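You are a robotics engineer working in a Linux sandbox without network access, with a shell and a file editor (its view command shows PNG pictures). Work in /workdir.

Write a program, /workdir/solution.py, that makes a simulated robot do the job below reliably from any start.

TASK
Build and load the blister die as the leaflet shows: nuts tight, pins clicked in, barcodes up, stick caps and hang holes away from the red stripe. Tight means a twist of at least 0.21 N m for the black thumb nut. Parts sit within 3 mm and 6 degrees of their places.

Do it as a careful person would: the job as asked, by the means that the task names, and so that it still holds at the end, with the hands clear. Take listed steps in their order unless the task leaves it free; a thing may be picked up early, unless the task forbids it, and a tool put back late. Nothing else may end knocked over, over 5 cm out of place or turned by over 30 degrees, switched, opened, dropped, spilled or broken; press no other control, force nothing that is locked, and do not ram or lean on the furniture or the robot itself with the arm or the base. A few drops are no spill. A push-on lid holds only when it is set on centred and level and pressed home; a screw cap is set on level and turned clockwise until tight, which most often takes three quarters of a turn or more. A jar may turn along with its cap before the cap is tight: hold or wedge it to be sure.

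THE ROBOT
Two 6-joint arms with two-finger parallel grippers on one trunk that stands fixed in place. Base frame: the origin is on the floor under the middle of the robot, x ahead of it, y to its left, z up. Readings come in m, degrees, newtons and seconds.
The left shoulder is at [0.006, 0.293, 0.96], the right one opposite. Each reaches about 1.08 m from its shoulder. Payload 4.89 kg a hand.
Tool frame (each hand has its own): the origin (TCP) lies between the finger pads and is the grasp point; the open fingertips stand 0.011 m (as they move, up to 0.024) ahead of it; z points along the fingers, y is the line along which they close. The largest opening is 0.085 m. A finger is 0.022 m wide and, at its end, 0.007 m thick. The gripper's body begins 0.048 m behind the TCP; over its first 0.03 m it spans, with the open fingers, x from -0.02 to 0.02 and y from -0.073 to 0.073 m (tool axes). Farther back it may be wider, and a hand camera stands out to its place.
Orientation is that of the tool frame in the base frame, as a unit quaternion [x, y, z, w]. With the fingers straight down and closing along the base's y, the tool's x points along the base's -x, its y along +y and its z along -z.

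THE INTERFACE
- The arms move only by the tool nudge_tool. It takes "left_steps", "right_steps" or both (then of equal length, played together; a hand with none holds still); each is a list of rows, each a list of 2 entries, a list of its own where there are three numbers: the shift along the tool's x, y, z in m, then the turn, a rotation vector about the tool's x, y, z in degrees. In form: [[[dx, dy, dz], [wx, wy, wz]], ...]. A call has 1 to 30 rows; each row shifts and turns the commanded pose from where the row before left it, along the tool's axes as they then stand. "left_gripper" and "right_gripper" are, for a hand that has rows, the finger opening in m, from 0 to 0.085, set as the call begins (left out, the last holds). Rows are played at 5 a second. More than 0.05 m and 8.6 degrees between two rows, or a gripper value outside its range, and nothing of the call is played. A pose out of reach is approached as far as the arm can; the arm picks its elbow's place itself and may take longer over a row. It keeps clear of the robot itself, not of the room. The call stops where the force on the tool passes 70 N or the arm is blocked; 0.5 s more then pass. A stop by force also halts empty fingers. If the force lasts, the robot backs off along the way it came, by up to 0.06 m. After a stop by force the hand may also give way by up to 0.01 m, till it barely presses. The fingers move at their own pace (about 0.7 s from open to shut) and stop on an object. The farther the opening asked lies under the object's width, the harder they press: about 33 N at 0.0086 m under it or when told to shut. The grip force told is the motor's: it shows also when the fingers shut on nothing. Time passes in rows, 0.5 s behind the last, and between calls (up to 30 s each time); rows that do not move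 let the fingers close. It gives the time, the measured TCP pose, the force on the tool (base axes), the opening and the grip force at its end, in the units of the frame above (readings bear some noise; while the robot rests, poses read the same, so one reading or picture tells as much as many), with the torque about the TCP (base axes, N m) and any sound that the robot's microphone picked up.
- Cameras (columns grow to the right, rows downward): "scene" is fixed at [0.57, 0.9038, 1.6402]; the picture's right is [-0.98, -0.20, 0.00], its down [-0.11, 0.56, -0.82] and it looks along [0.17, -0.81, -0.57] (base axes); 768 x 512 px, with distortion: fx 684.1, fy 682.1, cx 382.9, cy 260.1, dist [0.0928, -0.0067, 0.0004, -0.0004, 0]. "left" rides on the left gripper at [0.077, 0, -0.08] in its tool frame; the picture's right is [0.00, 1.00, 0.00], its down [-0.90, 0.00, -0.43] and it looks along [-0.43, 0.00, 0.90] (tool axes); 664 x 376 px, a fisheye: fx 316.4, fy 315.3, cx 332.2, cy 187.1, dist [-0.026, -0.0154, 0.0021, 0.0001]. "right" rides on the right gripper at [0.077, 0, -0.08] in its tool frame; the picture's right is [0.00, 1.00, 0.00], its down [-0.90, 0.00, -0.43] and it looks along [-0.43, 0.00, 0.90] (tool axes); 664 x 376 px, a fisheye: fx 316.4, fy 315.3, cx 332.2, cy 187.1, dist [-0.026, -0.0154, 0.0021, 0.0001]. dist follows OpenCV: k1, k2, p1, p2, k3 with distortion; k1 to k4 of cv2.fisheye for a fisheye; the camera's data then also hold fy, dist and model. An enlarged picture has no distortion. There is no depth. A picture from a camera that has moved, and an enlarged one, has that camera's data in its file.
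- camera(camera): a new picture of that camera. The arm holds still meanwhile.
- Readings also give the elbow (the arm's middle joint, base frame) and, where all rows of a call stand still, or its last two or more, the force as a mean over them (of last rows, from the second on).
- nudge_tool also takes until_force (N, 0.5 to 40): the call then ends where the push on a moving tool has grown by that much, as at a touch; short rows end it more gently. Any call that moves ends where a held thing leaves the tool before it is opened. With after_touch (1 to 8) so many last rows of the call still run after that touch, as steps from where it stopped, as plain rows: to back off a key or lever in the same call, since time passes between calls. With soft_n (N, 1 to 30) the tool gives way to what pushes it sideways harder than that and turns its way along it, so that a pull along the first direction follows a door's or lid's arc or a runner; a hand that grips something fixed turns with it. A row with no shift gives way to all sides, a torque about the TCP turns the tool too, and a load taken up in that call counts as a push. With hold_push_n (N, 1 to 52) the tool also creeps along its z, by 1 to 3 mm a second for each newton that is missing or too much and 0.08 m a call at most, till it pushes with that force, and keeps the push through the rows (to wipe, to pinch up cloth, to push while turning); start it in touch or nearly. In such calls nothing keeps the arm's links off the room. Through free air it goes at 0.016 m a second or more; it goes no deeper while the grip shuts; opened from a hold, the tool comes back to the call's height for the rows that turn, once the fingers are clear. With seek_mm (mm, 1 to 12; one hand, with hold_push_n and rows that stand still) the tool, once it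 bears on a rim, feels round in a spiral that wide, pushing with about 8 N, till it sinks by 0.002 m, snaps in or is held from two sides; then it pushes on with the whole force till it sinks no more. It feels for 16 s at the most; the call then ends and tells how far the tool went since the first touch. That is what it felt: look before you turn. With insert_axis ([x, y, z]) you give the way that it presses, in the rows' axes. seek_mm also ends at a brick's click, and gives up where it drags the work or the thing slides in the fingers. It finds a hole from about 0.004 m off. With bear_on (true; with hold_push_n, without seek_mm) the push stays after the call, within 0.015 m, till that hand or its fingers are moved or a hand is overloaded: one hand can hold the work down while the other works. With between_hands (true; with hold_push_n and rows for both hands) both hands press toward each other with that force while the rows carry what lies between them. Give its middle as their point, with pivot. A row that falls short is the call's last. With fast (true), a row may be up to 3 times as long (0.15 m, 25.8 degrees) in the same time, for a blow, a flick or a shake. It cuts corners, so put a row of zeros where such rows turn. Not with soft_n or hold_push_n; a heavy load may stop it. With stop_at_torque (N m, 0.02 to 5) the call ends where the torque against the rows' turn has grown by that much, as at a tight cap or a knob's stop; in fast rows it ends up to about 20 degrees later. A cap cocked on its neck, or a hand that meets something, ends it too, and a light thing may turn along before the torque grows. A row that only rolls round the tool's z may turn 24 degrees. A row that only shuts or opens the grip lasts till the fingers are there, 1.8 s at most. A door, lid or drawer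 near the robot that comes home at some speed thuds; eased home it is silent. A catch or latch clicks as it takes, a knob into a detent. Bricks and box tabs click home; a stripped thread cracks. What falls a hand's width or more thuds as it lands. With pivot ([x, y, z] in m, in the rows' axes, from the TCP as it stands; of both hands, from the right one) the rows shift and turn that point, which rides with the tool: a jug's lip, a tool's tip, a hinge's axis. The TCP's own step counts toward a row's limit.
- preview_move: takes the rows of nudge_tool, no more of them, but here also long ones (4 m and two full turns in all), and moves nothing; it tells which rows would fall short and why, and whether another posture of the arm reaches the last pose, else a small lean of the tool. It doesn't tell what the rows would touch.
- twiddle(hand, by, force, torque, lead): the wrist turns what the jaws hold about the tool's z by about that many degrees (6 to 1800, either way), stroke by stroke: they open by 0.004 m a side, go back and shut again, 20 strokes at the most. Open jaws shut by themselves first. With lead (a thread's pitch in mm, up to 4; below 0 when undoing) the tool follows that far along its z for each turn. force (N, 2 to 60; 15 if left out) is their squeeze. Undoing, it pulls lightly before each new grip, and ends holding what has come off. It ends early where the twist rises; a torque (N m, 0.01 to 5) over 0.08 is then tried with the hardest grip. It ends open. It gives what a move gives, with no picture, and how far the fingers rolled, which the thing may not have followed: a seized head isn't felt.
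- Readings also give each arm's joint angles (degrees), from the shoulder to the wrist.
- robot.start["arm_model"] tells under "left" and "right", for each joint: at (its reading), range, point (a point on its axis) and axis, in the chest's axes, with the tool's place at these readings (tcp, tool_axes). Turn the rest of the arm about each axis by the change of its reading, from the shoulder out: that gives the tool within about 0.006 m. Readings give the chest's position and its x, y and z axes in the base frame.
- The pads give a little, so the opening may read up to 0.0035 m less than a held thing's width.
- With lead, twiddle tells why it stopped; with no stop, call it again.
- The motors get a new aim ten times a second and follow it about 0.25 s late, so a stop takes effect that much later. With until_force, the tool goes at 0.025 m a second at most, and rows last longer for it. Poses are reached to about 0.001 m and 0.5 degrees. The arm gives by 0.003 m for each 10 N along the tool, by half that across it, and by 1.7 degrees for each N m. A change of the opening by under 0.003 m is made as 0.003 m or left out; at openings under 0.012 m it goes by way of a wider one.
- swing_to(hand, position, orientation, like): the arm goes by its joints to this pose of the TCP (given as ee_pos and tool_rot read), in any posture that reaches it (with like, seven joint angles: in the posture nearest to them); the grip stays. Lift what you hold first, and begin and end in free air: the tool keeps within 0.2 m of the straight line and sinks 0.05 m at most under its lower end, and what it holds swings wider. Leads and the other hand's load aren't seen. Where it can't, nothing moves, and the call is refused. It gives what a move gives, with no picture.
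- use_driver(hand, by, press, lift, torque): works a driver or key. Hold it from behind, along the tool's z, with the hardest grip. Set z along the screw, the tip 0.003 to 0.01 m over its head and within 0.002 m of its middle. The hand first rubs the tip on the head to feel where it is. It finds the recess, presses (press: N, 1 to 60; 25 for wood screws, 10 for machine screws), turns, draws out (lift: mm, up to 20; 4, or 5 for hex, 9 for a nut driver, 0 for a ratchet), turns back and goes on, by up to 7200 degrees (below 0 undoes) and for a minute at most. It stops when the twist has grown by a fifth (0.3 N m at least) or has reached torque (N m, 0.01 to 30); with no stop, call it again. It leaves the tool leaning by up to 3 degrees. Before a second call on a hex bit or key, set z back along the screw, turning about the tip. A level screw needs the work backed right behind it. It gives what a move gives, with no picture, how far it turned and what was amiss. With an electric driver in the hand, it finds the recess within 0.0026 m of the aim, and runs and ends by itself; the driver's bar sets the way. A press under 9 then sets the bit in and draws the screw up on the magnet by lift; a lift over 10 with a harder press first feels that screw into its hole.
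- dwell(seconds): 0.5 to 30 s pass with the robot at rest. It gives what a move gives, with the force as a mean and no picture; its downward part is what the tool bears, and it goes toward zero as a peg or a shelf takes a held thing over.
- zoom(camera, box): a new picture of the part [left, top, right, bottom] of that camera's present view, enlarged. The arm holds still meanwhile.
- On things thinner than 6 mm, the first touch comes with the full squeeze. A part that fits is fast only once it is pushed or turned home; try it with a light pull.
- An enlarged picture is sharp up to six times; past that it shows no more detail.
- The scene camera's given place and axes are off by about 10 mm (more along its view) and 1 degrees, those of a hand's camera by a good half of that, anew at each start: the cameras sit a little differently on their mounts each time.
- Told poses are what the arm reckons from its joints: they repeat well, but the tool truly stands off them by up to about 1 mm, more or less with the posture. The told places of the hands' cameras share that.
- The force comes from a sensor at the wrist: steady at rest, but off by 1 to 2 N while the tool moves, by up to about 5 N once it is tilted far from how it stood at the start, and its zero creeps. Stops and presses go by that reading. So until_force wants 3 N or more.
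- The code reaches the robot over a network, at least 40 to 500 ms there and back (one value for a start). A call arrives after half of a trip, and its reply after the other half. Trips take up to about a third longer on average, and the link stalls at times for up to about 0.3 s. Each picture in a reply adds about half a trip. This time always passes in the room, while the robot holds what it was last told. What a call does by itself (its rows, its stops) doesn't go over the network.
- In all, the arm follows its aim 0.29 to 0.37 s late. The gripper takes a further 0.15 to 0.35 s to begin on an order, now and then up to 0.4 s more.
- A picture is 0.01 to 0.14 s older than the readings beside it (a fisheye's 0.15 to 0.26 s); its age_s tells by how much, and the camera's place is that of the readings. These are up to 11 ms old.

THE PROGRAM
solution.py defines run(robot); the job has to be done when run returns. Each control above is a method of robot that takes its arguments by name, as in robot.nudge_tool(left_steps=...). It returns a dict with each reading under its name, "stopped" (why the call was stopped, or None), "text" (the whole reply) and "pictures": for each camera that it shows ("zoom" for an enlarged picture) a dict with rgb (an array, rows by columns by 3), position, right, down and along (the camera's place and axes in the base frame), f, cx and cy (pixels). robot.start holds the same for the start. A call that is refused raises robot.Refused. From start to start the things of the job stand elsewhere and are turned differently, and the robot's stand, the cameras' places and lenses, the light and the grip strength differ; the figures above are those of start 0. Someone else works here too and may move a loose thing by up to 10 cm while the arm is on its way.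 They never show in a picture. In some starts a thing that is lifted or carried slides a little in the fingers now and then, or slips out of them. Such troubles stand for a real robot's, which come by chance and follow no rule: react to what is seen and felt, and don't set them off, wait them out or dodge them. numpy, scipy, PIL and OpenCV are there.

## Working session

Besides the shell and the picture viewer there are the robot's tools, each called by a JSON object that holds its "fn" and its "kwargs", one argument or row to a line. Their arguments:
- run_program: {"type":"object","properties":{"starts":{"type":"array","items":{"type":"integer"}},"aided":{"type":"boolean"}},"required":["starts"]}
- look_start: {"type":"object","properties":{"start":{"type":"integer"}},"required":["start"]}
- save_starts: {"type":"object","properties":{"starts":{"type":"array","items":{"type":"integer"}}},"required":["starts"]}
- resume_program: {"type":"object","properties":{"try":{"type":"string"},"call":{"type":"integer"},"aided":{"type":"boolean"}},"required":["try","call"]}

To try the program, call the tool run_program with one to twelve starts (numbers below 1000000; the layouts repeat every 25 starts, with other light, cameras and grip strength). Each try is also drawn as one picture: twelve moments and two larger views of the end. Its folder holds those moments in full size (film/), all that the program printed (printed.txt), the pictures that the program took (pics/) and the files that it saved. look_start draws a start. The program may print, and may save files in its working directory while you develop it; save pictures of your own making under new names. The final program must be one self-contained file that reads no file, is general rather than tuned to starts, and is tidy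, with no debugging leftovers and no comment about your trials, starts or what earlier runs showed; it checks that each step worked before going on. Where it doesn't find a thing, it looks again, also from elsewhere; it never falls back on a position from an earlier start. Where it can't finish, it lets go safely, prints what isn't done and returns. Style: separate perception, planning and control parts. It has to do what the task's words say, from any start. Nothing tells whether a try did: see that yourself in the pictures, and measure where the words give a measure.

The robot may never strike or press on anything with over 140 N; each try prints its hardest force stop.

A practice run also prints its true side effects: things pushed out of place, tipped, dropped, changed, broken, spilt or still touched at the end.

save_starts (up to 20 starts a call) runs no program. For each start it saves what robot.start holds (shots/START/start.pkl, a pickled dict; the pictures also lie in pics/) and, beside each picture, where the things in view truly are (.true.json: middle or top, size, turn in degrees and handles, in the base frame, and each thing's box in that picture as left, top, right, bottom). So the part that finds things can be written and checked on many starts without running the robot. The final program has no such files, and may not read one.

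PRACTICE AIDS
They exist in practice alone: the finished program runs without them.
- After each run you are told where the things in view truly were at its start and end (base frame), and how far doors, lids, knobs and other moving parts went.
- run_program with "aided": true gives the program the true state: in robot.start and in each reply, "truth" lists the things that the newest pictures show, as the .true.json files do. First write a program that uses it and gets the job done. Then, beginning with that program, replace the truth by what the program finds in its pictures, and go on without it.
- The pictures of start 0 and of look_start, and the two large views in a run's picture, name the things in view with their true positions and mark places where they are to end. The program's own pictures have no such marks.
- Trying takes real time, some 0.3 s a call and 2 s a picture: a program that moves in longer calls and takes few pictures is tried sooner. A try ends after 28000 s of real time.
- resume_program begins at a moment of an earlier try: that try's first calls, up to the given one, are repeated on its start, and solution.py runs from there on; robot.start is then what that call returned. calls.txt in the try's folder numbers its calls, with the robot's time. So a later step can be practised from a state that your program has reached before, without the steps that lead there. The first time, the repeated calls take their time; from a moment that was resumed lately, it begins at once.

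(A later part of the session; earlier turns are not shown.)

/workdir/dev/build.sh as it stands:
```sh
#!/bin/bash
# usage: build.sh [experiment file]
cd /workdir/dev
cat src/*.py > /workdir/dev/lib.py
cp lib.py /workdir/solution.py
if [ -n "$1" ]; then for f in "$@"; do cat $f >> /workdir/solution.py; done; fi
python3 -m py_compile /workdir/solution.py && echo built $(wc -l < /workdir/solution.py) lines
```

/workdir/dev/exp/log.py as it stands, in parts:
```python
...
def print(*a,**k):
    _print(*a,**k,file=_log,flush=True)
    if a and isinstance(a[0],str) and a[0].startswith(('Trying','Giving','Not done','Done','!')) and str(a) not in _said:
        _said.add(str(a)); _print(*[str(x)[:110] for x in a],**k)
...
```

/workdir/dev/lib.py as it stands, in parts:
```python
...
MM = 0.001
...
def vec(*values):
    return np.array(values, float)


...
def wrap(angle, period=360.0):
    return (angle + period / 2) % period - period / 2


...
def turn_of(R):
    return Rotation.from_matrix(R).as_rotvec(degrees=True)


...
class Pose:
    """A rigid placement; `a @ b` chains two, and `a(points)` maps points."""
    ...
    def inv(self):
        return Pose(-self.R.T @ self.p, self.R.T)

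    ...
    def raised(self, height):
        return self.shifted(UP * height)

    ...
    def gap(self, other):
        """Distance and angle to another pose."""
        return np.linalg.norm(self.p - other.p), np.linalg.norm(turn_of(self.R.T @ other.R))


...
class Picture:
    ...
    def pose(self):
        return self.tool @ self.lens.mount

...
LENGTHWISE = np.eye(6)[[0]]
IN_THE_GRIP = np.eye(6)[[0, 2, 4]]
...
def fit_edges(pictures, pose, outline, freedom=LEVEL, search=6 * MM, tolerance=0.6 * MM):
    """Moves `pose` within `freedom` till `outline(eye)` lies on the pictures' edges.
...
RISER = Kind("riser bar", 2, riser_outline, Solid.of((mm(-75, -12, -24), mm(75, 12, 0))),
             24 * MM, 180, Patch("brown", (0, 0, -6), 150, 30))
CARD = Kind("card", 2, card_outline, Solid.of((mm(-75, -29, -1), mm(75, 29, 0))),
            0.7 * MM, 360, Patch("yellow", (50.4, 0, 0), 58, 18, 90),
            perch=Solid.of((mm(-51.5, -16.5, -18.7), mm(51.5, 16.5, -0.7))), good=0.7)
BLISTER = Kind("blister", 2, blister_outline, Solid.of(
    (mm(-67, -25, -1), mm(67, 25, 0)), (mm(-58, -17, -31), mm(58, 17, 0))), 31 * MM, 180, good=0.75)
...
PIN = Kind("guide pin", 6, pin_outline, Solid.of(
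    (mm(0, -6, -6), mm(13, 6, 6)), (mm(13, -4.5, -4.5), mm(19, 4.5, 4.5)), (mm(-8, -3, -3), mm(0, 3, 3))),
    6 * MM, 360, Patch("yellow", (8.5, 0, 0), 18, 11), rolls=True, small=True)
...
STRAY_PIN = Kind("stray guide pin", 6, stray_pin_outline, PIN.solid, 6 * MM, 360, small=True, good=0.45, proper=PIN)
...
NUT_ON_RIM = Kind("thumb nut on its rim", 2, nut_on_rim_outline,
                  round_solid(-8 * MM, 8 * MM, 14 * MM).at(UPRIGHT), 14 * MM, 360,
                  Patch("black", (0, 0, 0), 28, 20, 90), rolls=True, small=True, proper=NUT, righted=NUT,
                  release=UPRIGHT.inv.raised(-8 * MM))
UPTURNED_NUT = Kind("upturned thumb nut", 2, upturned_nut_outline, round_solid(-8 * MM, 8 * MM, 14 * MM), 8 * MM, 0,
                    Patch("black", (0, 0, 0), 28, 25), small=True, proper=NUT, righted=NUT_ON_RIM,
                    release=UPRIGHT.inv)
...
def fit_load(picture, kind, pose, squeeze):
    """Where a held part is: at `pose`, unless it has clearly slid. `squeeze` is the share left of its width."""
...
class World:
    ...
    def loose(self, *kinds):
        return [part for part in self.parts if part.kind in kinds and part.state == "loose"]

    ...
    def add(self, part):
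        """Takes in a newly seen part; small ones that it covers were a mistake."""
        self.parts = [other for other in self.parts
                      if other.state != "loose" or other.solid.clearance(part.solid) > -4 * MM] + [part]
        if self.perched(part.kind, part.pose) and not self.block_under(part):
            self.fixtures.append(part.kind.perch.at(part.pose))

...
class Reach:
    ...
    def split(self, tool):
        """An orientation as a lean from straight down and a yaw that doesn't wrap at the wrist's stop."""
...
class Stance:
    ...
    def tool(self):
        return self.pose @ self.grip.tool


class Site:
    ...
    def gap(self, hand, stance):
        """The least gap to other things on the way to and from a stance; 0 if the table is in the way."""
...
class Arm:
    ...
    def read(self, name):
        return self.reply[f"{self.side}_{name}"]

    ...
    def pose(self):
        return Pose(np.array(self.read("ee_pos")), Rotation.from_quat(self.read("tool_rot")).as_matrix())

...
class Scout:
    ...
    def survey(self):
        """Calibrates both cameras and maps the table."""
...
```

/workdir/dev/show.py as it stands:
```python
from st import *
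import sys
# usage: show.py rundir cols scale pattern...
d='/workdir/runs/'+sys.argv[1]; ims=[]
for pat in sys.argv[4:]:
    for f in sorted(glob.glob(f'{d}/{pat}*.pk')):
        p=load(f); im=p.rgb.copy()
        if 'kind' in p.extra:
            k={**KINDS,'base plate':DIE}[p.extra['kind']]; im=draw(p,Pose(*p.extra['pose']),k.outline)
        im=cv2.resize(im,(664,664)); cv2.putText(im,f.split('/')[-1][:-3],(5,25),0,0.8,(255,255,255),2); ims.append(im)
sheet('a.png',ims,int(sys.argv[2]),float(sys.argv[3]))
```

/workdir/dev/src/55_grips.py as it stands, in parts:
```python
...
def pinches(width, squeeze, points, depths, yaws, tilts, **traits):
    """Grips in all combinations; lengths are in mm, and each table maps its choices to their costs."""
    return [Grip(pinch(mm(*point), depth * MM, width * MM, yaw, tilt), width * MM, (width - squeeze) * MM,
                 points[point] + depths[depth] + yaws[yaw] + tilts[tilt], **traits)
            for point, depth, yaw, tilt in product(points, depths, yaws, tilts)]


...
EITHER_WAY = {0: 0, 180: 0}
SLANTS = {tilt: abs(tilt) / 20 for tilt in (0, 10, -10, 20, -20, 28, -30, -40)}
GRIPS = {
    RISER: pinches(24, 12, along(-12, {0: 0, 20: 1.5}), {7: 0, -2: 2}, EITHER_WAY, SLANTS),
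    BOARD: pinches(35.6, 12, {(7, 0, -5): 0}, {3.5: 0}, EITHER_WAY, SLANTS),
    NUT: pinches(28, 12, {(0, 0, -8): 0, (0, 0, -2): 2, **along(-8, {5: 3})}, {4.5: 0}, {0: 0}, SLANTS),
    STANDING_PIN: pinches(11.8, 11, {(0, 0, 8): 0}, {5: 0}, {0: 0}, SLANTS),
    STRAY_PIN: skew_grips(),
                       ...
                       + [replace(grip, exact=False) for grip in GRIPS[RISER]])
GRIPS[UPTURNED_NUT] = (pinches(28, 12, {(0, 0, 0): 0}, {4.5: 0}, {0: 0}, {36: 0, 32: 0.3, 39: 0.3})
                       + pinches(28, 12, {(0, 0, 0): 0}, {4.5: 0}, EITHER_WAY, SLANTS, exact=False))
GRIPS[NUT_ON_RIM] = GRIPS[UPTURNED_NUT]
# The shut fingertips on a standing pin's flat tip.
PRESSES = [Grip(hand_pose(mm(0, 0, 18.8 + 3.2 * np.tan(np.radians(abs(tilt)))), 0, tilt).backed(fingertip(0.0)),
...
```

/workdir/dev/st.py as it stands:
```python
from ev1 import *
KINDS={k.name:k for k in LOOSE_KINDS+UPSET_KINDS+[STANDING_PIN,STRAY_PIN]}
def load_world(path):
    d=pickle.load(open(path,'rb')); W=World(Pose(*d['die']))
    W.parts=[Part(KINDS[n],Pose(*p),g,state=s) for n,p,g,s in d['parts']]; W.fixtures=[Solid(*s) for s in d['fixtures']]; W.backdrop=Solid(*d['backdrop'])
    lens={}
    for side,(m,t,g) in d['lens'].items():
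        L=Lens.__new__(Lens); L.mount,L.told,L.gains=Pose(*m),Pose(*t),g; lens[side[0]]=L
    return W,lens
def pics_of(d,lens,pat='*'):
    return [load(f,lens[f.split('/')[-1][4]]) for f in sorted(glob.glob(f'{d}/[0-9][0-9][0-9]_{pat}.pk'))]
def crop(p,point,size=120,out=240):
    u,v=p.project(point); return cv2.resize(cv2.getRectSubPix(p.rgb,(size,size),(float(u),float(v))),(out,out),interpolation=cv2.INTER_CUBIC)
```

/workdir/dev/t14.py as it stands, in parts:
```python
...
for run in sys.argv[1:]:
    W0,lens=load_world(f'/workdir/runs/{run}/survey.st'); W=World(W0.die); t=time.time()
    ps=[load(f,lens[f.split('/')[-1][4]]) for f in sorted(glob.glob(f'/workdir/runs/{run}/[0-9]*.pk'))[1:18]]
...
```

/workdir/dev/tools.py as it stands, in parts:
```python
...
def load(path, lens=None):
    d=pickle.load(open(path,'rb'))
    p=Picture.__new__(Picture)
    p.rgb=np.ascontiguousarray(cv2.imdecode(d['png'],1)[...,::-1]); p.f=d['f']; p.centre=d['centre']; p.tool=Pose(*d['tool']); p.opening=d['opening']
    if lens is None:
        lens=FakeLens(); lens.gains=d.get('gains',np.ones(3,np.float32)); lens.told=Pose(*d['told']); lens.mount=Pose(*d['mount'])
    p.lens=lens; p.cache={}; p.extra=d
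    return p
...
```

```bash
cd /workdir/dev; python - <<'E'
p='src/55_grips.py'; s=open(p).read()
old=s[s.index("GRIPS[UPTURNED_NUT] = ("):s.index("# The shut fingertips on a standing")]
new='''QUARTER_TURN = {36: 0, 32: 0.3, 39: 0.3}       # the slants from which the hand can tip a thing over forward
NUT_LIFTS = pinches(28, 12, {(0, 0, 0): 0}, {4.5: 0}, EITHER_WAY, SLANTS, exact=False)
GRIPS[UPTURNED_NUT] = pinches(28, 12, {(-4, 0, 0): 0}, {6: 0}, {0: 0}, QUARTER_TURN) + NUT_LIFTS
GRIPS[NUT_ON_RIM] = pinches(28, 12, {(-8.5, 0, 0): 0}, {10.5: 0}, {0: 0}, QUARTER_TURN) + NUT_LIFTS
'''
s=s.replace(old,new); open(p,'w').write(s)
E
./build.sh >/dev/null; python t17.py | cut -c1-150 | head -30; python t16.py | tail -12
```

```text
upturned thumb nut [ 0.5921 -0.1604  0.748 ] 0.02481999999999997
 src 36 29 [25, 21, 19, 17, 18, 17, 14, 11, 13, -6, -6, 11, -5, -15, -17, 3, 14, 17, 18, 17, 17, 17, 24, 30, 30, 30, 30, 30, 30] [2, 2, 2]
 src 36 23 [25, 21, 19, 17, 18, 17, 14, 11, 3, 12, 14, 17, 18, 17, 17, 17, 24, 30, 30, 30, 30, 30, 30] [2, 2, 2]
 dst [-150.  200.    2.] 26 [19, 30, 30, 30, 30, 30, 30, 30, 30, 27, 21, 14, 12, 16, 18, 12, 14, 6, -4, -3, -2, -21, -24, -16, -1, 4] [54] [2, 2, 2]
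 dst [-150.  225.    2.] 24 [-1, 3, -10, -15, -5, 13, 20, 30, 30, 30, 30, 30, 30, 30, 30, 30, 29, 16, 14, 15, 6, 6, 6, 0] [54] [2, 2, 2]
 dst [-175.  200.    2.] 29 [27, 21, 9, 8, 11, 14, 14, 14, 10, -3, -5, 4, -9, -17, -7, 8, 11, 27, 30, 30, 30, 30, 30, 30, 30, 30, 30, 27, 28] [54] [2,
 src 32 29 [26, 21, 19, 17, 18, 17, 14, 13, 16, 3, 3, 14, 1, -8, -10, 3, 14, 17, 18, 17, 17, 18, 24, 30, 30, 30, 30, 30, 30] [2, 2, 2]
 src 32 24 [26, 21, 19, 17, 18, 17, 14, 13, 16, 3, 13, 14, 17, 18, 17, 17, 18, 24, 30, 30, 30, 30, 30, 30] [2, 2, 2]
 dst [-150.  200.    2.] 23 [30, 30, 30, 30, 30, 30, 30, 27, 21, 10, 10, 14, 7, 11, 3, -7, -6, -9, -22, -22, -22, -5, 2] [58] [3, 3, 3]
 dst [-150.  225.    2.] 23 [-8, 1, -15, -22, -12, 7, 17, 30, 30, 30, 30, 30, 30, 30, 30, 27, 14, 10, 11, 0, -1, 1, -1] [58] [3, 3, 3]
 dst [-175.  200.    2.] 27 [27, 20, 9, 6, 8, 10, 10, 10, 6, -4, -8, 2, -16, -22, -12, 4, 10, 27, 30, 30, 30, 30, 30, 30, 30, 27, 28] [58] [3, 3, 3]
 src 39 29 [26, 21, 19, 17, 18, 17, 14, 11, 6, -9, -12, 6, -10, -20, -22, 3, 13, 17, 18, 17, 17, 18, 24, 30, 30, 30, 30, 30, 30] [2, 2, 2]
 src 39 22 [26, 21, 19, 17, 18, 17, 14, 11, 11, 13, 17, 18, 17, 17, 18, 24, 30, 30, 30, 30, 30, 30] [2, 2, 2]
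 dst [-150.  200.    2.] 28 [19, 30, 30, 30, 30, 30, 30, 30, 30, 30, 30, 27, 21, 16, 14, 18, 18, 15, 19, 7, -1, 0, 4, -17, -18, -12, 4, 5] [51] [3, 3,
 dst [-150.  225.    2.] 26 [5, 9, -7, -9, 0, 17, 23, 30, 30, 30, 30, 30, 30, 30, 30, 30, 30, 30, 30, 17, 16, 19, 12, 12, 12, 5] [51] [3, 3, 3]
 dst [-175.  200.    2.] 29 [27, 22, 10, 10, 12, 16, 14, 16, 14, 0, -2, 5, -5, -11, -3, 11, 15, 27, 30, 30, 30, 30, 30, 30, 30, 30, 30, 27, 28] [51] [
thumb nut on its rim [ 0.5921 -0.1604  0.754 ] 0.03
 src 36 1 [18] [4]
 src 36 1 [18] [4]
 dst [-150.  200.    4.] 25 [19, 30, 30, 30, 30, 30, 30, 30, 30, 28, 18, 4, 3, 13, 13, 13, 5, -7, -6, -2, -19, -24, -14, 1, 4] [54] [2, 2, 2]
 dst [-150.  300.    4.] 21 [30, 30, 30, 30, 30, 30, 30, 30, 30, 30, 30, 30, 24, 24, 26, 30, 30, 30, 30, 30, 30] [54] [2, 2, 2]
 dst [-100.  350.    4.] 18 [30, 30, 30, 30, 30, 30, 27, 29, 30, 30, 30, 30, 30, 30, 30, 30, 30, 22] [54] [2, 2, 2]
 src 32 1 [18] [4]
 src 32 1 [18] [4]
 dst [-150.  200.    4.] 23 [30, 30, 30, 30, 30, 30, 30, 28, 18, 3, 1, 10, 10, 7, 3, -11, -6, -8, -23, -23, -20, -3, 3] [58] [3, 3, 3]
 dst [-150.  300.    4.] 21 [30, 30, 30, 30, 30, 30, 30, 30, 30, 30, 30, 30, 15, 16, 23, 30, 30, 30, 30, 30, 30] [58] [3, 3, 3]
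 dst [-100.  350.    4.] 18 [30, 30, 30, 30, 30, 30, 30, 19, 30, 30, 27, 21, 30, 30, 30, 30, 30, 22] [58] [3, 3, 3]
 src 39 1 [19] [4]
 src 39 1 [19] [4]
 dst [-150.  200.    4.] 29 [19, 30, 30, 30, 30, 30, 30, 30, 30, 30, 30, 30, 28, 19, 6, 6, 16, 16, 15, 16, 6, -3, -3, 3, -15, -18, -10, 4, 6] [51] [2,
85 138 ['thumb nut [-212.  139.    2.] 0.54', 'upturned  [-214.  143.   -4.] 0.75'] 0.2s
85 139 ['upturned  [-215.  144.   -4.] 0.75'] 0.2s
85 140 ['thumb nut [-213.  145.    2.] 0.56', 'upturned  [-214.  144.   -4.] 0.78'] 0.2s
85 141 ['thumb nut [-216.  143.    2.] 0.53', 'upturned  [-214.  143.   -4.] 0.71'] 0.2s
85 142 ['thumb nut [-213.  144.    2.] 0.49', 'upturned  [-214.  144.   -4.] 0.71'] 0.2s
063 [0. 0. 0.] [0. 0. 0.]
064 [0. 0. 0.] [0. 0. 0.]
065 [0. 0. 0.] [0. 0. 0.]
075 [0. 0. 0.] [0. 0. 0.]
tipped riser bar True [-150.  201.   13.] cost 0.4 lean 0 50 0.0s [655.3 -47.9 764. ] [  -0.     0.  -179.9]
upturned thumb nut True [-150.  200.    2.] cost 0.2 lean 36 54 0.0s [ 654.9 -101.3  754. ] [ 0.   0.  72.1]
thumb nut on its rim True [-150.  200.   -4.] cost 0.3 lean 36 54 0.0s [ 654.9 -101.3  756. ] [ 0.   0.  60.1]
```

```bash
cd /workdir/dev; python show.py 025_start62 3 0.5 063 064 065 074 075 076; grep -n "pic=6[0-9]\|pic=7[0-9]\|load slid" /workdir/runs/025_start62/log.txt | head -20
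```

```text
96:take riser bar right t=528.6 pic=62 at [-138.  215.   12.] yaw 122 lean 0 w 24.0 cost 0.0+0.4 
119:  ! load slid 66 riser bar [  0.   0. -12.] [-0. -2. -0.]
128:take riser bar right t=657.5 pic=74 at [-137.  215.   12.] yaw -58 lean 0 w 24.0 cost 0.0+0.4 
```

View /workdir/out/a.png

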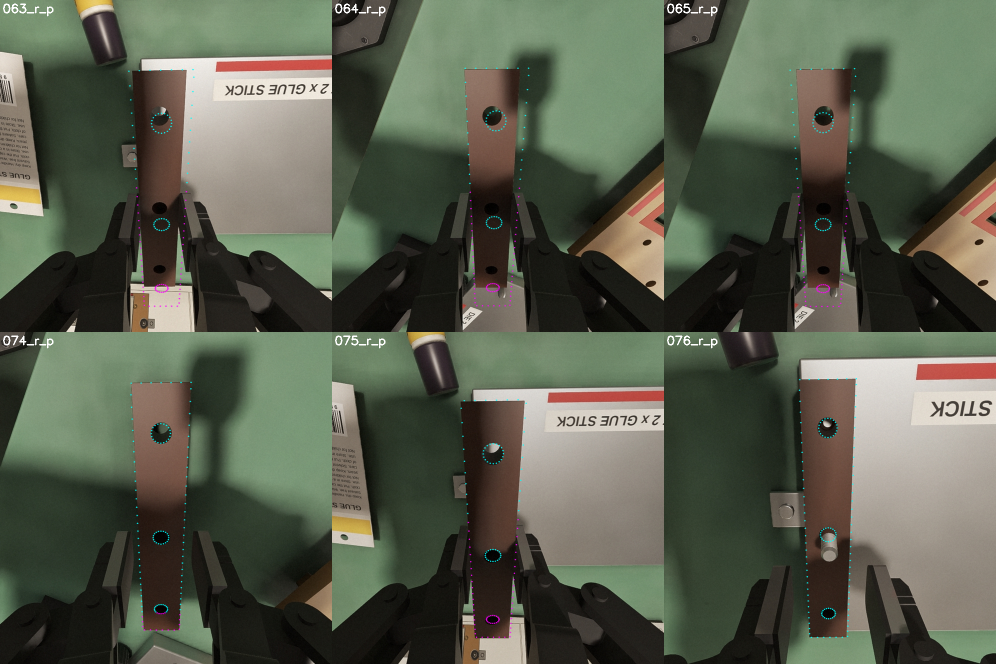

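```bash
cd /workdir/dev; sed -n 60,140p /workdir/runs/025_start62/log.txt | cut -c1-170
```

```text
  seen 45 standing guide pin [-0.4  0.9  0. ] 0.0 (0.94 0.45)
= rack_pins True 381.6 pic 45
  seen 46 guide pin [-0.3  0.6  0. ] 0.6 (1.00 1.00)
  seen 47 guide pin [ 0.  -0.1  0. ] 0.2 (1.00 1.00)
take guide pin right t=397.9 pic=47 at [  38. -156.   -6.] yaw 79 lean 0 w 11.8 cost 1.0+0.5 
  feel t=400.2 d=[0.1 0.1 0.8] r=[0.3 0.1 0.1] w=17.6 g=0.0 F=[-0.2  0.2  2.6]
  shut w=12.0 g=38.4
lay down at [-125. -200.   -6.]
  feel t=415.2 d=[ 0.1 -0.3 -0.1] r=[ 0.2 -0.1 -0.4] w=11.6 g=38.6 F=[-0.1  0.4  0.5]
  seen 48 guide pin [-0.1  0.3  0. ] -0.0 (0.97 1.00)
  seen 49 guide pin [-0.1  0.1  0. ] -0.4 (0.97 1.00)
take guide pin right t=427.9 pic=49 at [-125. -201.   -6.] yaw 150 lean 16 w 11.8 cost 0.0+0.3 
  feel t=430.2 d=[ 0.1 -0.3  0.8] r=[ 0.  -0.2  0.1] w=17.2 g=0.0 F=[0.8 0.1 1.3]
  shut w=11.6 g=38.2
  feel t=447.5 d=[-0.3  0.4  0.5] r=[-0.4 -0.1 -0.1] w=11.6 g=38.9 F=[ 1.  -0.2 -0.7]
  seen 50 standing guide pin [-0.7  0.2  0. ] 0.0 (0.91 0.61)
= rack_pins True 451.8 pic 50
= clear_round_die True 451.8 pic 50
  seen 51 riser bar [-0.1 -0.3  0. ] -0.1 (1.00 1.00)
  seen 52 riser bar [-0.3  0.   0. ] -0.0 (1.00 0.90)
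take riser bar right t=463.8 pic=52 at [-142.  392.   12.] yaw 54 lean 0 w 24.0 cost 0.0+0.1 
  feel t=466.1 d=[-0.1  0.3  0.5] r=[ 0.2 -0.   0. ] w=29.5 g=0.1 F=[0.6 0.9 0.5]
  shut w=23.9 g=38.9
    [472.3] w=11.6 g=0.1 ['stopped in row 4 (right hand): the held thing left the tool; the commanded pose is now the']
  move trouble the right arm was stopped in row 4 (right hand): the held thing left the tool; the commanded pose is now the measured one [122.5 429.7 -11.8] [ -0.5  -0.2 
Trying again: the right arm was stopped in row 4 (right hand): the held thing left the tool; the commanded pose is now the measured one
recover right [-122.  326.  104.] load False
  forget riser bar held [-123.  326.   98.] pic 52
  scan riser bar False pic 55 495.9
  seen 56 riser bar [ 4.  -6.4  0. ] 0.0 (0.23 0.93)
  seen 57 riser bar [-4.4  0.1  0. ] 0.0 (0.35 0.95)
  seen 58 riser bar [ 1.2 -7.1  0. ] 0.0 (0.31 0.97)
  seen 59 riser bar [ 1.9 -5.7  0. ] -0.4 (0.17 0.92)
  seen 60 riser bar [-2.9 -0.1  0. ] -0.1 (0.32 0.93)
  seen 61 riser bar [0.3 0.2 0. ] -0.1 (1.00 1.00)
  seen 62 riser bar [-0.2  0.1  0. ] 0.0 (1.00 0.90)
take riser bar right t=528.6 pic=62 at [-138.  215.   12.] yaw 122 lean 0 w 24.0 cost 0.0+0.4 
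  feel t=531.0 d=[-0.  -0.8  0.7] r=[ 0.  -0.2 -0.5] w=30.4 g=0.1 F=[0.6 0.5 0.3]
  shut w=23.9 g=38.4
  feel t=546.9 d=[-0.4 -0.2 21.1] r=[-0.   0.2  0.1] w=23.9 g=38.5 F=[-2.1  0.8 -0.4]
    [565.0] w=23.9 g=38.5 ['the right tool went since the first touch: [0.0001, 0.0008, -0.0008]']
  seek t=565.0 d=[-0.4  0.4 15.3] r=[-0.2 -0.7 -0.7] w=23.9 g=38.5 F=[-1.6 -7.1  6.9]
  feel t=566.2 d=[-0.7  0.6 15.3] r=[-0.2 -0.7 -0.4] w=23.9 g=39.1 F=[-0.8 -2.3  1.1]
    [572.9] w=23.9 g=38.7 ['the right tool went since the first touch: [-0.001, -0.0019, -0.0002]', 'stopped in row 3 (right hand): it sank and bears again, or is held fr
  seek t=572.9 d=[-1.4 -0.9 14.9] r=[ 0.9 -0.5  0.2] w=23.9 g=38.7 F=[ 2.   1.5 -0.4]
  feel t=574.1 d=[-1.  -0.6 14.9] r=[ 0.3 -0.5  0.2] w=23.9 g=39.1 F=[0.3 1.4 0.8]
    [579.9] w=23.9 g=39.0 ['the right tool went since the first touch: [0.0009, 0.0018, 0.0]', 'stopped in row 3 (right hand): it sank and bears again, or is held from tw
  seek t=579.9 d=[-0.1  1.  14.7] r=[-0.6 -0.2  0.4] w=23.9 g=39.0 F=[1.1 0.  0.8]
Trying again: a riser bar doesn't go over the studs
recover right [   0. -103.   42.] load True
lay down at [-138.  215.   12.]
  feel t=595.3 d=[ 0.  -0.2 12.7] r=[-0.2 -0.  -0.1] w=23.9 g=38.5 F=[0.4 0.9 1.2]
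Trying again: something lies where a riser bar is to be laid down
recover right [-137.  214.   30.] load True
lay down at [-138.  215.   12.]
  feel t=608.3 d=[ 0.  -0.2 12.7] r=[-0.1  0.2 -0.1] w=23.9 g=39.4 F=[0.3 0.6 1.5]
Trying again: something lies where a riser bar is to be laid down
recover right [-137.  214.   30.] load True
lay down at [-138.  215.   12.]
  ! load slid 66 riser bar [  0.   0. -12.] [-0. -2. -0.]
  feel t=621.7 d=[0.8 0.2 3. ] r=[-0.2  0.2  0. ] w=23.9 g=38.8 F=[ 0.6  0.5 -0.7]
  seen 68 riser bar [0. 0. 0.] 0.0 (0.00 0.73)
  seen 69 riser bar [-4.3  0.1  0. ] 0.0 (0.34 0.95)
  seen 70 riser bar [ 1.2 -7.5  0. ] 0.0 (0.28 0.99)
  seen 71 riser bar [ 0.4 -6.7  0. ] -2.3 (0.10 0.90)
  seen 72 riser bar [ 2.6 -0.2  0. ] -0.2 (0.38 0.87)
  seen 73 riser bar [0.3 0.4 0. ] 0.1 (1.00 1.00)
  seen 74 riser bar [-0.1  0.3  0. ] 0.0 (0.98 0.87)
take riser bar right t=657.5 pic=74 at [-137.  215.   12.] yaw -58 lean 0 w 24.0 cost 0.0+0.4 
  feel t=659.7 d=[-0.4 -0.6  0.8] r=[-0.1  0.1 -0. ] w=30.4 g=0.0 F=[0.8 0.9 1. ]
  shut w=23.9 g=38.4
  feel t=676.3 d=[-0.  -0.4  1.9] r=[ 0.1 -0.1 -0.2] w=23.9 g=38.3 F=[-2.   0.5  3.2]
  seen 76 riser bar [-0.  -0.5  0. ] -0.0 (0.96 0.91)
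= set_riser True 681.1 pic 76
  seen 77 riser bar [0.  1.3 0. ] -8.1 (0.09 0.90)
  seen 78 riser bar [-4.3  0.5  0. ] 0.1 (0.34 0.95)
  seen 79 riser bar [-1.2  1.6  0. ] -3.8 (0.11 0.87)
  seen 80 riser bar [2.  0.1 0. ] 0.2 (0.31 0.93)
  seen 81 riser bar [ 1.8 -0.9  0. ] 0.1 (0.38 0.90)
search riser bar pic 81
  add riser bar [-164.  408.   12.] 57 pic 87
```

```bash
cd /workdir/dev; cat > t18.py <<'E'
from st import *
def fmt(P): return f'{(P.p*1000).round(1)} {turn_of(P.R).round(1)}'
W,lens=load_world('/workdir/runs/025_start62/t0451.st')
for n in ('063','064','065','066','075'):
    p=load(glob.glob(f'/workdir/runs/025_start62/{n}*')[0],lens['r']); P=Pose(*p.extra['pose'])
    q,s=fit_edges([p],P,RISER.outline,LENGTHWISE,5*MM); print(n,'len',fmt(P.inv@q),round(s,2))
    for sag in (0,4,7,10,14):
        q,s=fit_edges([p],P.raised(-sag*MM),RISER.outline,IN_THE_GRIP,5*MM); print('   ',sag,fmt(P.inv@q),round(s,2),end='')
        q,s=fit_edges([p],P.raised(-sag*MM),RISER.outline,np.eye(6)[[0,1,2,4,5]],5*MM); print('  |  ',fmt(P.inv@q),round(s,2))
E
python t18.py
```

```text
063 len [ 0.1 -0.   0. ] [0. 0. 0.] 0.14
    0 [-0.4  0.  -8. ] [ 0.  -5.8 -0. ] 0.51  |   [ -0.  -1. -14.] [-0.  -2.7 -0.4] 0.75
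    4 [  0.  -0. -14.] [0.  0.5 0. ] 0.56  |   [  0.1  -1.  -14.1] [ 0.  -2.2 -0.4] 0.79
    7 [  0.  -0. -14.] [ 0.   0.5 -0. ] 0.56  |   [  0.1  -1.  -14.1] [-0.  -2.2 -0.4] 0.79
    10 [  0.  -0. -14.] [ 0.   0.5 -0. ] 0.57  |   [  0.1  -1.  -14.1] [-0.  -2.2 -0.4] 0.79
    14 [  0.   0. -14.] [-0.   0.5 -0. ] 0.58  |   [  0.1  -1.  -14.1] [-0.  -2.2 -0.4] 0.79
064 len [0.3 0.  0. ] [0. 0. 0.] 0.29
    0 [ -0.2   0.  -11.7] [-0.  -3.7 -0. ] 0.32  |   [ -0.   -1.2 -11.8] [-0.  -0.7  0.2] 0.88
    4 [ -0.2   0.  -11.7] [ 0. -4.  0.] 0.29  |   [ -0.   -1.2 -11.8] [ 0.  -0.7  0.2] 0.88
    7 [ -0.3   0.  -11.7] [ 0. -4. -0.] 0.29  |   [ -0.   -1.2 -11.8] [ 0.  -0.6  0.2] 0.88
    10 [ -0.1   0.  -11.8] [-0.  -2.7 -0. ] 0.35  |   [ -0.   -1.2 -11.8] [ 0.  -0.7  0.2] 0.88
    14 [ -0.2   0.  -11.7] [ 0.  -3.8 -0. ] 0.32  |   [ -0.   -1.2 -11.8] [ 0.  -0.7  0.2] 0.88
065 len [-3.  0.  0.] [0. 0. 0.] 0.25
    0 [-0.9  0.  -3.5] [ 0.  -8.2 -0. ] 0.5  |   [-1.2 -0.7 -3. ] [ 0.  -9.5 -1.2] 0.59
    4 [-0.9  0.  -3.4] [-0.  -8.2 -0. ] 0.5  |   [-0.6  0.4 -7.8] [-0.  -6.1 -0.2] 0.76
    7 [ -0.2   0.  -12.9] [-0.   1.1 -0. ] 0.68  |   [ -0.2   0.4 -12.9] [-0.  -1.3 -0.3] 0.88
    10 [ -0.2  -0.  -12.9] [-0.   1.1  0. ] 0.68  |   [ -0.2   0.4 -12.9] [-0.  -1.3 -0.3] 0.88
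    14 [ -0.2   0.  -12.9] [-0.   1.1 -0. ] 0.68  |   [ -0.2   0.4 -12.9] [-0.  -1.3 -0.3] 0.88
066 len [-2.6  0.   0. ] [0. 0. 0.] 0.31
    0 [ -0.1   0.  -12.9] [ 0.   0.5 -0. ] 0.89  |   [ -0.2   0.1 -12.8] [-0.  -1.2 -0.2] 0.85
    4 [ -0.1   0.  -12.9] [-0.   0.6 -0. ] 0.86  |   [ -0.1   0.  -12.9] [ 0.  -1.  -0.2] 0.89
    7 [ -0.1   0.  -12.9] [ 0.   0.6 -0. ] 0.86  |   [ -0.1   0.  -12.9] [-0.  -1.  -0.2] 0.89
    10 [ -0.1   0.  -12.9] [ 0.   0.6 -0. ] 0.86  |   [ -0.1   0.  -12.9] [-0.  -0.9 -0.3] 0.89
    14 [ -0.1   0.  -12.9] [ 0.   0.6 -0. ] 0.86  |   [ -0.1   0.  -12.9] [-0.  -1.  -0.3] 0.89
075 len [-0.5  0.   0. ] [0. 0. 0.] 0.67
    0 [-0.4  0.   0.2] [0.  0.2 0. ] 0.7  |   [-0.3  0.5  0.3] [ 0.   2.6 -0.2] 0.8
    4 [-0.4  0.   0.2] [ 0.   0.2 -0. ] 0.7  |   [-0.3  0.5  0.3] [ 0.   2.6 -0.2] 0.8
    7 [-0.4  0.   0.2] [ 0.   0.2 -0. ] 0.7  |   [-0.3  0.5  0.3] [ 0.   2.6 -0.2] 0.8
    10 [-0.4  0.   0.2] [0.  0.2 0. ] 0.68  |   [-0.3  0.5  0.3] [ 0.   2.6 -0.2] 0.8
    14 [-0.4  0.   0.2] [-0.   0.2  0. ] 0.68  |   [-0.3  0.5  0.3] [ 0.   2.6 -0.2] 0.8
```

```bash
cd /workdir/dev; cat > t18.py <<'E'
from st import *
def fmt(P): return f'{(P.p*1000).round(1)} {turn_of(P.R).round(1)}'
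W,lens=load_world('/workdir/runs/025_start62/t0451.st')
g=min(GRIPS[RISER],key=lambda g:g.cost)
for n in ('063','064','065','066','075'):
    p=load(glob.glob(f'/workdir/runs/025_start62/{n}*')[0],lens['r']); P=Pose(*p.extra['pose'])
    h=p.tool.inv@P; held=min((q.tool.inv for q in GRIPS[RISER]),key=lambda q:q.gap(h)[0]*1000+q.gap(h)[1]); P=p.tool@held
    print(n,fmt(h),fmt(held),'->',fmt(P.inv@fit_load(p,RISER,P,1.0)))
E
python t18.py
```

```text
063 [-0.   0.7  5.8] [  -0.6 -179.8    0. ] [0.  0.  4.9] [  0. 180.   0.] -> [0. 0. 0.] [0. 0. 0.]
064 [0.6 1.  6.5] [ -0.7 179.5   0.3] [0.  0.  4.9] [  0. 180.   0.] -> [ -0.6  -0.  -13.3] [-0.  -1.3 -0. ]
065 [ 0.3 -0.7  5.4] [  -0.1 -179.8   -0.1] [0.  0.  4.9] [  0. 180.   0.] -> [ -0.6  -0.  -13.3] [-0.  -1.5 -0. ]
066 [ 0.5 -0.3  5.4] [  0.1 179.7   0.3] [0.  0.  4.9] [  0. 180.   0.] -> [ -0.6  -0.  -13.3] [-0.  -1.7 -0. ]
075 [0.6 0.3 5.9] [-179.9    0.2    0.4] [0.  0.  4.9] [180.  -0.   0.] -> [0. 0. 0.] [0. 0. 0.]
```

```bash
cd /workdir/dev; cat > t18.py <<'E'
from st import *
import os
def fmt(P): return f'{(P.p*1000).round(1)} {turn_of(P.R).round(1)}'
rows=[]
for d in sorted(glob.glob('/workdir/runs/02[0-5]_*')):
    if not os.path.exists(d+'/survey.st'): continue
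    W,lens=load_world(d+'/survey.st')
    for f in sorted(glob.glob(d+'/[0-9][0-9][0-9]_*.pk')):
        e=pickle.load(open(f,'rb'))
        if 'kind' not in e or e['kind'] not in KINDS: continue
        k=KINDS[e['kind']]
        if k is PIN or k is STRAY_PIN: continue
        P=Pose(*e['pose']); h=Pose(*e['tool']).inv@P
        g=min(GRIPS[k],key=lambda q:q.tool.inv.gap(h)[0]*1000+q.tool.inv.gap(h)[1])
        if g.tool.inv.gap(h)[0]>4*MM or e['opening']>g.width+2*MM: continue
        p=load(f,lens[f.split('/')[-1][4]]); held=Pose(h.p*vec(1,0,1)+g.tool.inv.p*vec(0,1,0),g.tool.inv.R); P=p.tool@held
        sq=e['opening']/g.width if k is BLISTER else 1
        outline=lambda eye:[replace(x,points=x.points*vec(1,sq,1)) for x in k.outline(eye)]
        a,sa=fit_edges([p],P,outline,LENGTHWISE,5*MM)
        b,sb=max((fit_edges([p],P.raised(-s*MM),outline,IN_THE_GRIP,5*MM) for s in ((0,) if k.small else (0,7,14))),key=lambda x:x[1])
        rows.append((k.name,sa,sb))
        if sb>sa+0.2: print(d[-11:],f.split('/')[-1][:3],k.name,round(sa,2),round(sb,2),fmt(P.inv@b),flush=True)
for k in set(r[0] for r in rows):
    v=np.array([r[1:] for r in rows if r[0]==k]); print(k,len(v),np.percentile(v[:,0],[0,10,50]).round(2))
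E
time python t18.py
```

```text
020_start50 640 blister 0.21 0.61 [ -0.6   0.1 -38.8] [-0.  -6.6 -0. ]
020_start50 649 blister 0.1 0.68 [  1.8  -0.  -46. ] [ 0.  -1.7 -0. ]
020_start50 664 glue stick 0.26 0.55 [-4.5  0.   5. ] [-0.  -1.9 -0. ]
020_start50 669 glue stick 0.26 0.68 [-3.6  0.   4. ] [ 0.  -0.6 -0. ]
020_start50 675 card 0.42 0.64 [0.  0.1 1.4] [0. 0. 0.]
020_start51 605 blister 0.47 0.7 [ 0.3  0.  -1.5] [ 0.  -1.3 -0. ]
020_start51 610 blister 0.44 0.68 [ 0.4 -0.1 -1.2] [-0.  -1.7 -0. ]
020_start51 625 card 0.54 0.82 [ 0.4  0.  -0.4] [ 0.  -1.6  0. ]
020_start51 626 card 0.48 0.82 [ 0.4  0.  -0.3] [ 0.  -1.7 -0. ]
020_start52 428 blister 0.33 0.64 [ 0.4 -0.  -3.3] [-0.   0.1  0. ]
020_start52 429 blister 0.19 0.43 [-0.1 -0.   2.8] [-0.   0.6  0. ]
020_start52 433 blister 0.32 0.64 [-0.3  0.  -2.9] [ 0.  -0.2 -0. ]
020_start52 434 blister 0.18 0.42 [-0.2 -0.  -2.5] [-0.  -0.1 -0. ]
020_start52 453 card 0.52 0.75 [-0.3  0.1  1.1] [0.  0.8 0. ]
020_start54 123 blister 0.53 0.74 [ 0.8  0.  -1.3] [0.  2.3 0. ]
020_start55 075 riser bar 0.55 0.75 [-0.3  0.  -2.2] [-0.  -0.6 -0. ]
020_start57 124 blister 0.3 0.56 [-0.1  0.   2.3] [-0. -4. -0.]
020_start57 125 blister 0.2 0.42 [-0.2 -0.  -3.1] [ 0.   1.6 -0. ]
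020_start57 132 blister 0.3 0.54 [ 1.6  0.  -2.4] [ 0.  -1.4  0. ]
020_start57 137 glue stick 0.39 0.75 [ 7.7  0.  -6.6] [-0.   0.1 -0. ]
022_start58 092 riser bar 0.5 0.75 [-0.5  0.  -2.4] [-0. -3.  0.]
022_start61 056 riser bar 0.62 0.89 [ 0.8 -0.  -2.1] [ 0.  -0.7  0. ]
022_start65 158 card 0.54 1.0 [-0.2 -0.  -1.6] [-0.  0. -0.]
022_start68 065 riser bar 0.18 0.8 [-0.  -0.  -3.6] [-0.  -0.4  0. ]
022_start68 152 card 0.41 0.85 [ 0.8  0.  -4. ] [-0.  -0.3 -0. ]
022_start71 082 nest board 0.2 1.0 [ 0.2 -0.  -7.8] [ 0.   0.4 -0. ]
022_start71 122 blister 0.19 0.6 [ 0. -0. -3.] [0.  0.6 0. ]
022_start71 126 blister 0.43 0.68 [-0.1  0.   2.2] [ 0.  -0.2 -0. ]
022_start72 067 nest board 0.63 0.85 [ 1.7 -0.  -2.6] [-0. -0.  0.]
022_start74 047 riser bar 0.33 0.77 [ 1.   0.  -3.8] [ 0.  -0.1  0. ]
022_start74 133 card 0.73 1.0 [-0.   0.  -0.9] [-0.   0.1  0. ]
022_start75 065 riser bar 0.53 0.85 [ 0.8  0.  -2.1] [0.  0.1 0. ]
025_start62 063 riser bar 0.15 0.68 [  0.    0.  -14.1] [0. 0. 0.]
025_start62 064 riser bar 0.25 0.86 [  0.    0.  -11.7] [-0.  -1.4 -0. ]
025_start62 065 riser bar 0.24 0.86 [ -0.3  -0.  -12.9] [ 0.  -1.5 -0. ]
025_start62 066 riser bar 0.21 0.87 [ -0.1  -0.  -12.8] [ 0.  -1.7  0. ]
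025_start63 056 riser bar 0.43 0.64 [0.4 0.1 0.7] [ 0.  1. -0.]
025_start63 064 nest board 0.45 0.91 [ 1.1  0.  -2.7] [-0.   0.2 -0. ]
025_start63 092 standing guide pin 0.47 0.8 [ 0.   0.  -0.3] [ 0.   7.4 -0. ]
025_start64 063 riser bar 0.51 0.73 [-0.   0.  -2.6] [ 0.   0.2 -0. ]
025_start66 181 riser bar 0.59 0.83 [ 0.5 -0.  -1.6] [ 0. -2.  0.]
025_start66 189 nest board 0.73 1.0 [ 0.   0.  -1.7] [ 0. -0.  0.]
025_start69 088 standing guide pin 0.67 1.0 [0.7 0.  1.4] [0.  3.6 0. ]
025_start69 095 standing guide pin 0.64 1.0 [-3.1  0.   2.8] [-0.  4. -0.]
025_start69 102 standing guide pin 0.69 1.0 [ 3.2 -0.  -1.9] [0.  1.2 0. ]
025_start69 127 standing guide pin 0.69 1.0 [-1.5  0.   1.8] [ 0.   1.2 -0. ]
025_start69 152 standing guide pin 0.71 1.0 [-2.3 -0.   1.9] [-0.   4.3  0. ]
025_start70 655 standing guide pin 0.62 0.94 [-1.7  0.   4. ] [0.  1.7 0. ]
025_start70 682 standing guide pin 0.62 0.94 [-2.6  0.   5. ] [ 0.   1.6 -0. ]
025_start70 693 standing guide pin 0.5 0.73 [-4.2 -0.   4.3] [-0.  1.  0.]
025_start70 707 standing guide pin 0.59 0.94 [-1.3  0.   2.9] [-0.   3.1 -0. ]
025_start70 729 standing guide pin 0.56 0.94 [-3.6  0.   6.4] [ 0.   1.5 -0. ]
025_start70 751 standing guide pin 0.69 0.94 [-2.3 -0.   4.6] [-0.   1.1  0. ]
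025_start73 048 riser bar 0.32 0.53 [ 0.6  0.  -1.2] [-0.   5.3 -0. ]
025_start73 070 standing guide pin 0.73 1.0 [ 5.7  0.  -8.5] [ 0.  12.1  0. ]
025_start73 086 standing guide pin 0.54 0.93 [ 6.1  0.  -4.2] [ 0.  -0.6  0. ]
025_start73 119 standing guide pin 0.73 1.0 [ 3.8  0.  -6.7] [-0.  10.2  0. ]
025_start73 145 glue stick 0.39 0.84 [3.9 0.  0.1] [-0. 10.  0.]
025_start73 149 glue stick 0.47 0.85 [-1.5  0.   2.1] [-0.   9.8  0. ]
025_start73 153 card 0.44 0.67 [ 1.   0.  -0.1] [-0.  -1.7  0. ]
025_start73 157 card 0.56 0.77 [ 0.6  0.  -1.8] [ 0.  -2.6  0. ]
025_start73 158 card 0.26 0.76 [ 0.7  0.  -1.3] [ 0.  -0.1  0. ]
025_start73 162 card 0.27 0.65 [ 0.7  0.  -2.7] [ 0. -1.  0.]
025_start84 064 nest board 0.69 0.97 [-0.6  0.   1.6] [ 0.  -0.2  0. ]
025_start84 112 glue stick 0.39 0.8 [-3.1 -0.   4.1] [-0.   2.2  0. ]
025_start84 116 glue stick 0.43 0.78 [-4.1 -0.   2.7] [-0.   3.5  0. ]
025_start84 130 card 0.3 0.63 [-1.4  0.  -4. ] [ 0.  -0.6 -0. ]
025_start85 087 riser bar 0.59 0.83 [-1.7 -0.  -1.4] [ 0.  -1.8 -0. ]
card 58 [0.07 0.42 0.72]
nest board 49 [0.2  0.72 0.93]
blister 57 [0.1  0.21 0.53]
riser bar 74 [0.15 0.35 0.61]
standing guide pin 207 [0.   0.68 0.94]
glue stick 51 [0.26 0.43 0.75]
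thumb nut 70 [0.23 0.43 0.68]
real	0m33.252s
user	0m27.717s
sys	0m2.641s
```

```bash
cd /workdir/runs; for f in $(grep -l "forget card held" */log.txt); do echo == $f; grep -n -B8 -A14 "forget card held" $f | cut -c1-150 | head -40; done; cd ../dev; cat > t19.py <<'E'
from st import *
import os
seen=set()
for d in sorted(glob.glob('/workdir/runs/0[12][0-9]_*'),reverse=True):
    n=int(d.split('start')[1])%25
    if n in seen or not os.path.exists(d+'/survey.st'): continue
    seen.add(n); W,l=load_world(d+'/survey.st')
    print(n,d[-11:],[(*(W.die.inv(c.pose.p)*1000).round()[:2].astype(int).tolist(),round(wrap(c.pose.yaw-W.die.yaw))) for c in W.loose(CARD)])
E
python t19.py
```

```text
10 025_start85 [(38, -219, 16), (41, -333, -1)]
9 025_start84 [(54, -176, -18), (75, -311, -16)]
23 025_start73 [(76, -326, 3), (101, -201, -26)]
20 025_start70 [(82, -231, 22), (89, -334, 0)]
19 025_start69 [(103, -224, 29), (51, -338, 5)]
17 025_start67 [(70, -233, 1), (83, -328, 3)]
16 025_start66 [(48, -206, 2), (136, -345, -1)]
14 025_start64 [(102, -212, -21), (132, -341, -15)]
13 025_start63 [(49, -202, 10), (16, -316, 13)]
12 025_start62 [(-19, -244, -9), (41, -346, -5)]
4 /024_start4 [(73, -376, 9), (89, -249, -3)]
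0 022_start75 [(127, -138, 12), (63, -285, 28)]
24 022_start74 [(77, -238, 9), (71, -369, -2)]
22 022_start72 [(122, -287, 20), (140, -149, -7)]
21 022_start71 [(12, -206, -2), (123, -326, 4)]
18 022_start68 [(73, -182, -37), (50, -360, -1)]
15 022_start65 [(98, -245, 7), (79, -367, -15)]
11 022_start61 [(108, -137, 32), (63, -283, 22)]
8 022_start58 [(61, -237, -15), (146, -343, -6)]
7 020_start57 [(44, -224, 17), (48, -328, -8)]
6 020_start56 [(130, -226, -2), (124, -351, -22)]
5 020_start55 [(130, -237, -10), (151, -351, 17)]
3 020_start53 [(78, -202, -5), (-11, -341, 17)]
2 020_start52 [(86, -187, 10), (148, -339, 10)]
1 020_start51 [(56, -254, 5), (104, -167, 3)]
```

```bash
cd /workdir/runs; grep -l "card has slipped\|forget card\|a card" */log.txt */printed.txt 2>/dev/null | head; for f in $(grep -l "card has slipped\|forget card\|a card\|take card" */log.txt); do n=$(grep -c "take card" $f); [ $n -ne 2 ] && echo $f $n; done
```

```text
020_start50/log.txt
022_start60/log.txt
022_start72/log.txt
025_start73/log.txt
020_start50/printed.txt
022_start60/printed.txt
025_start73/printed.txt
020_start50/log.txt 3
022_start72/log.txt 0
023_start4/log.txt 1
025_start73/log.txt 3
025_start85/log.txt 1
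```

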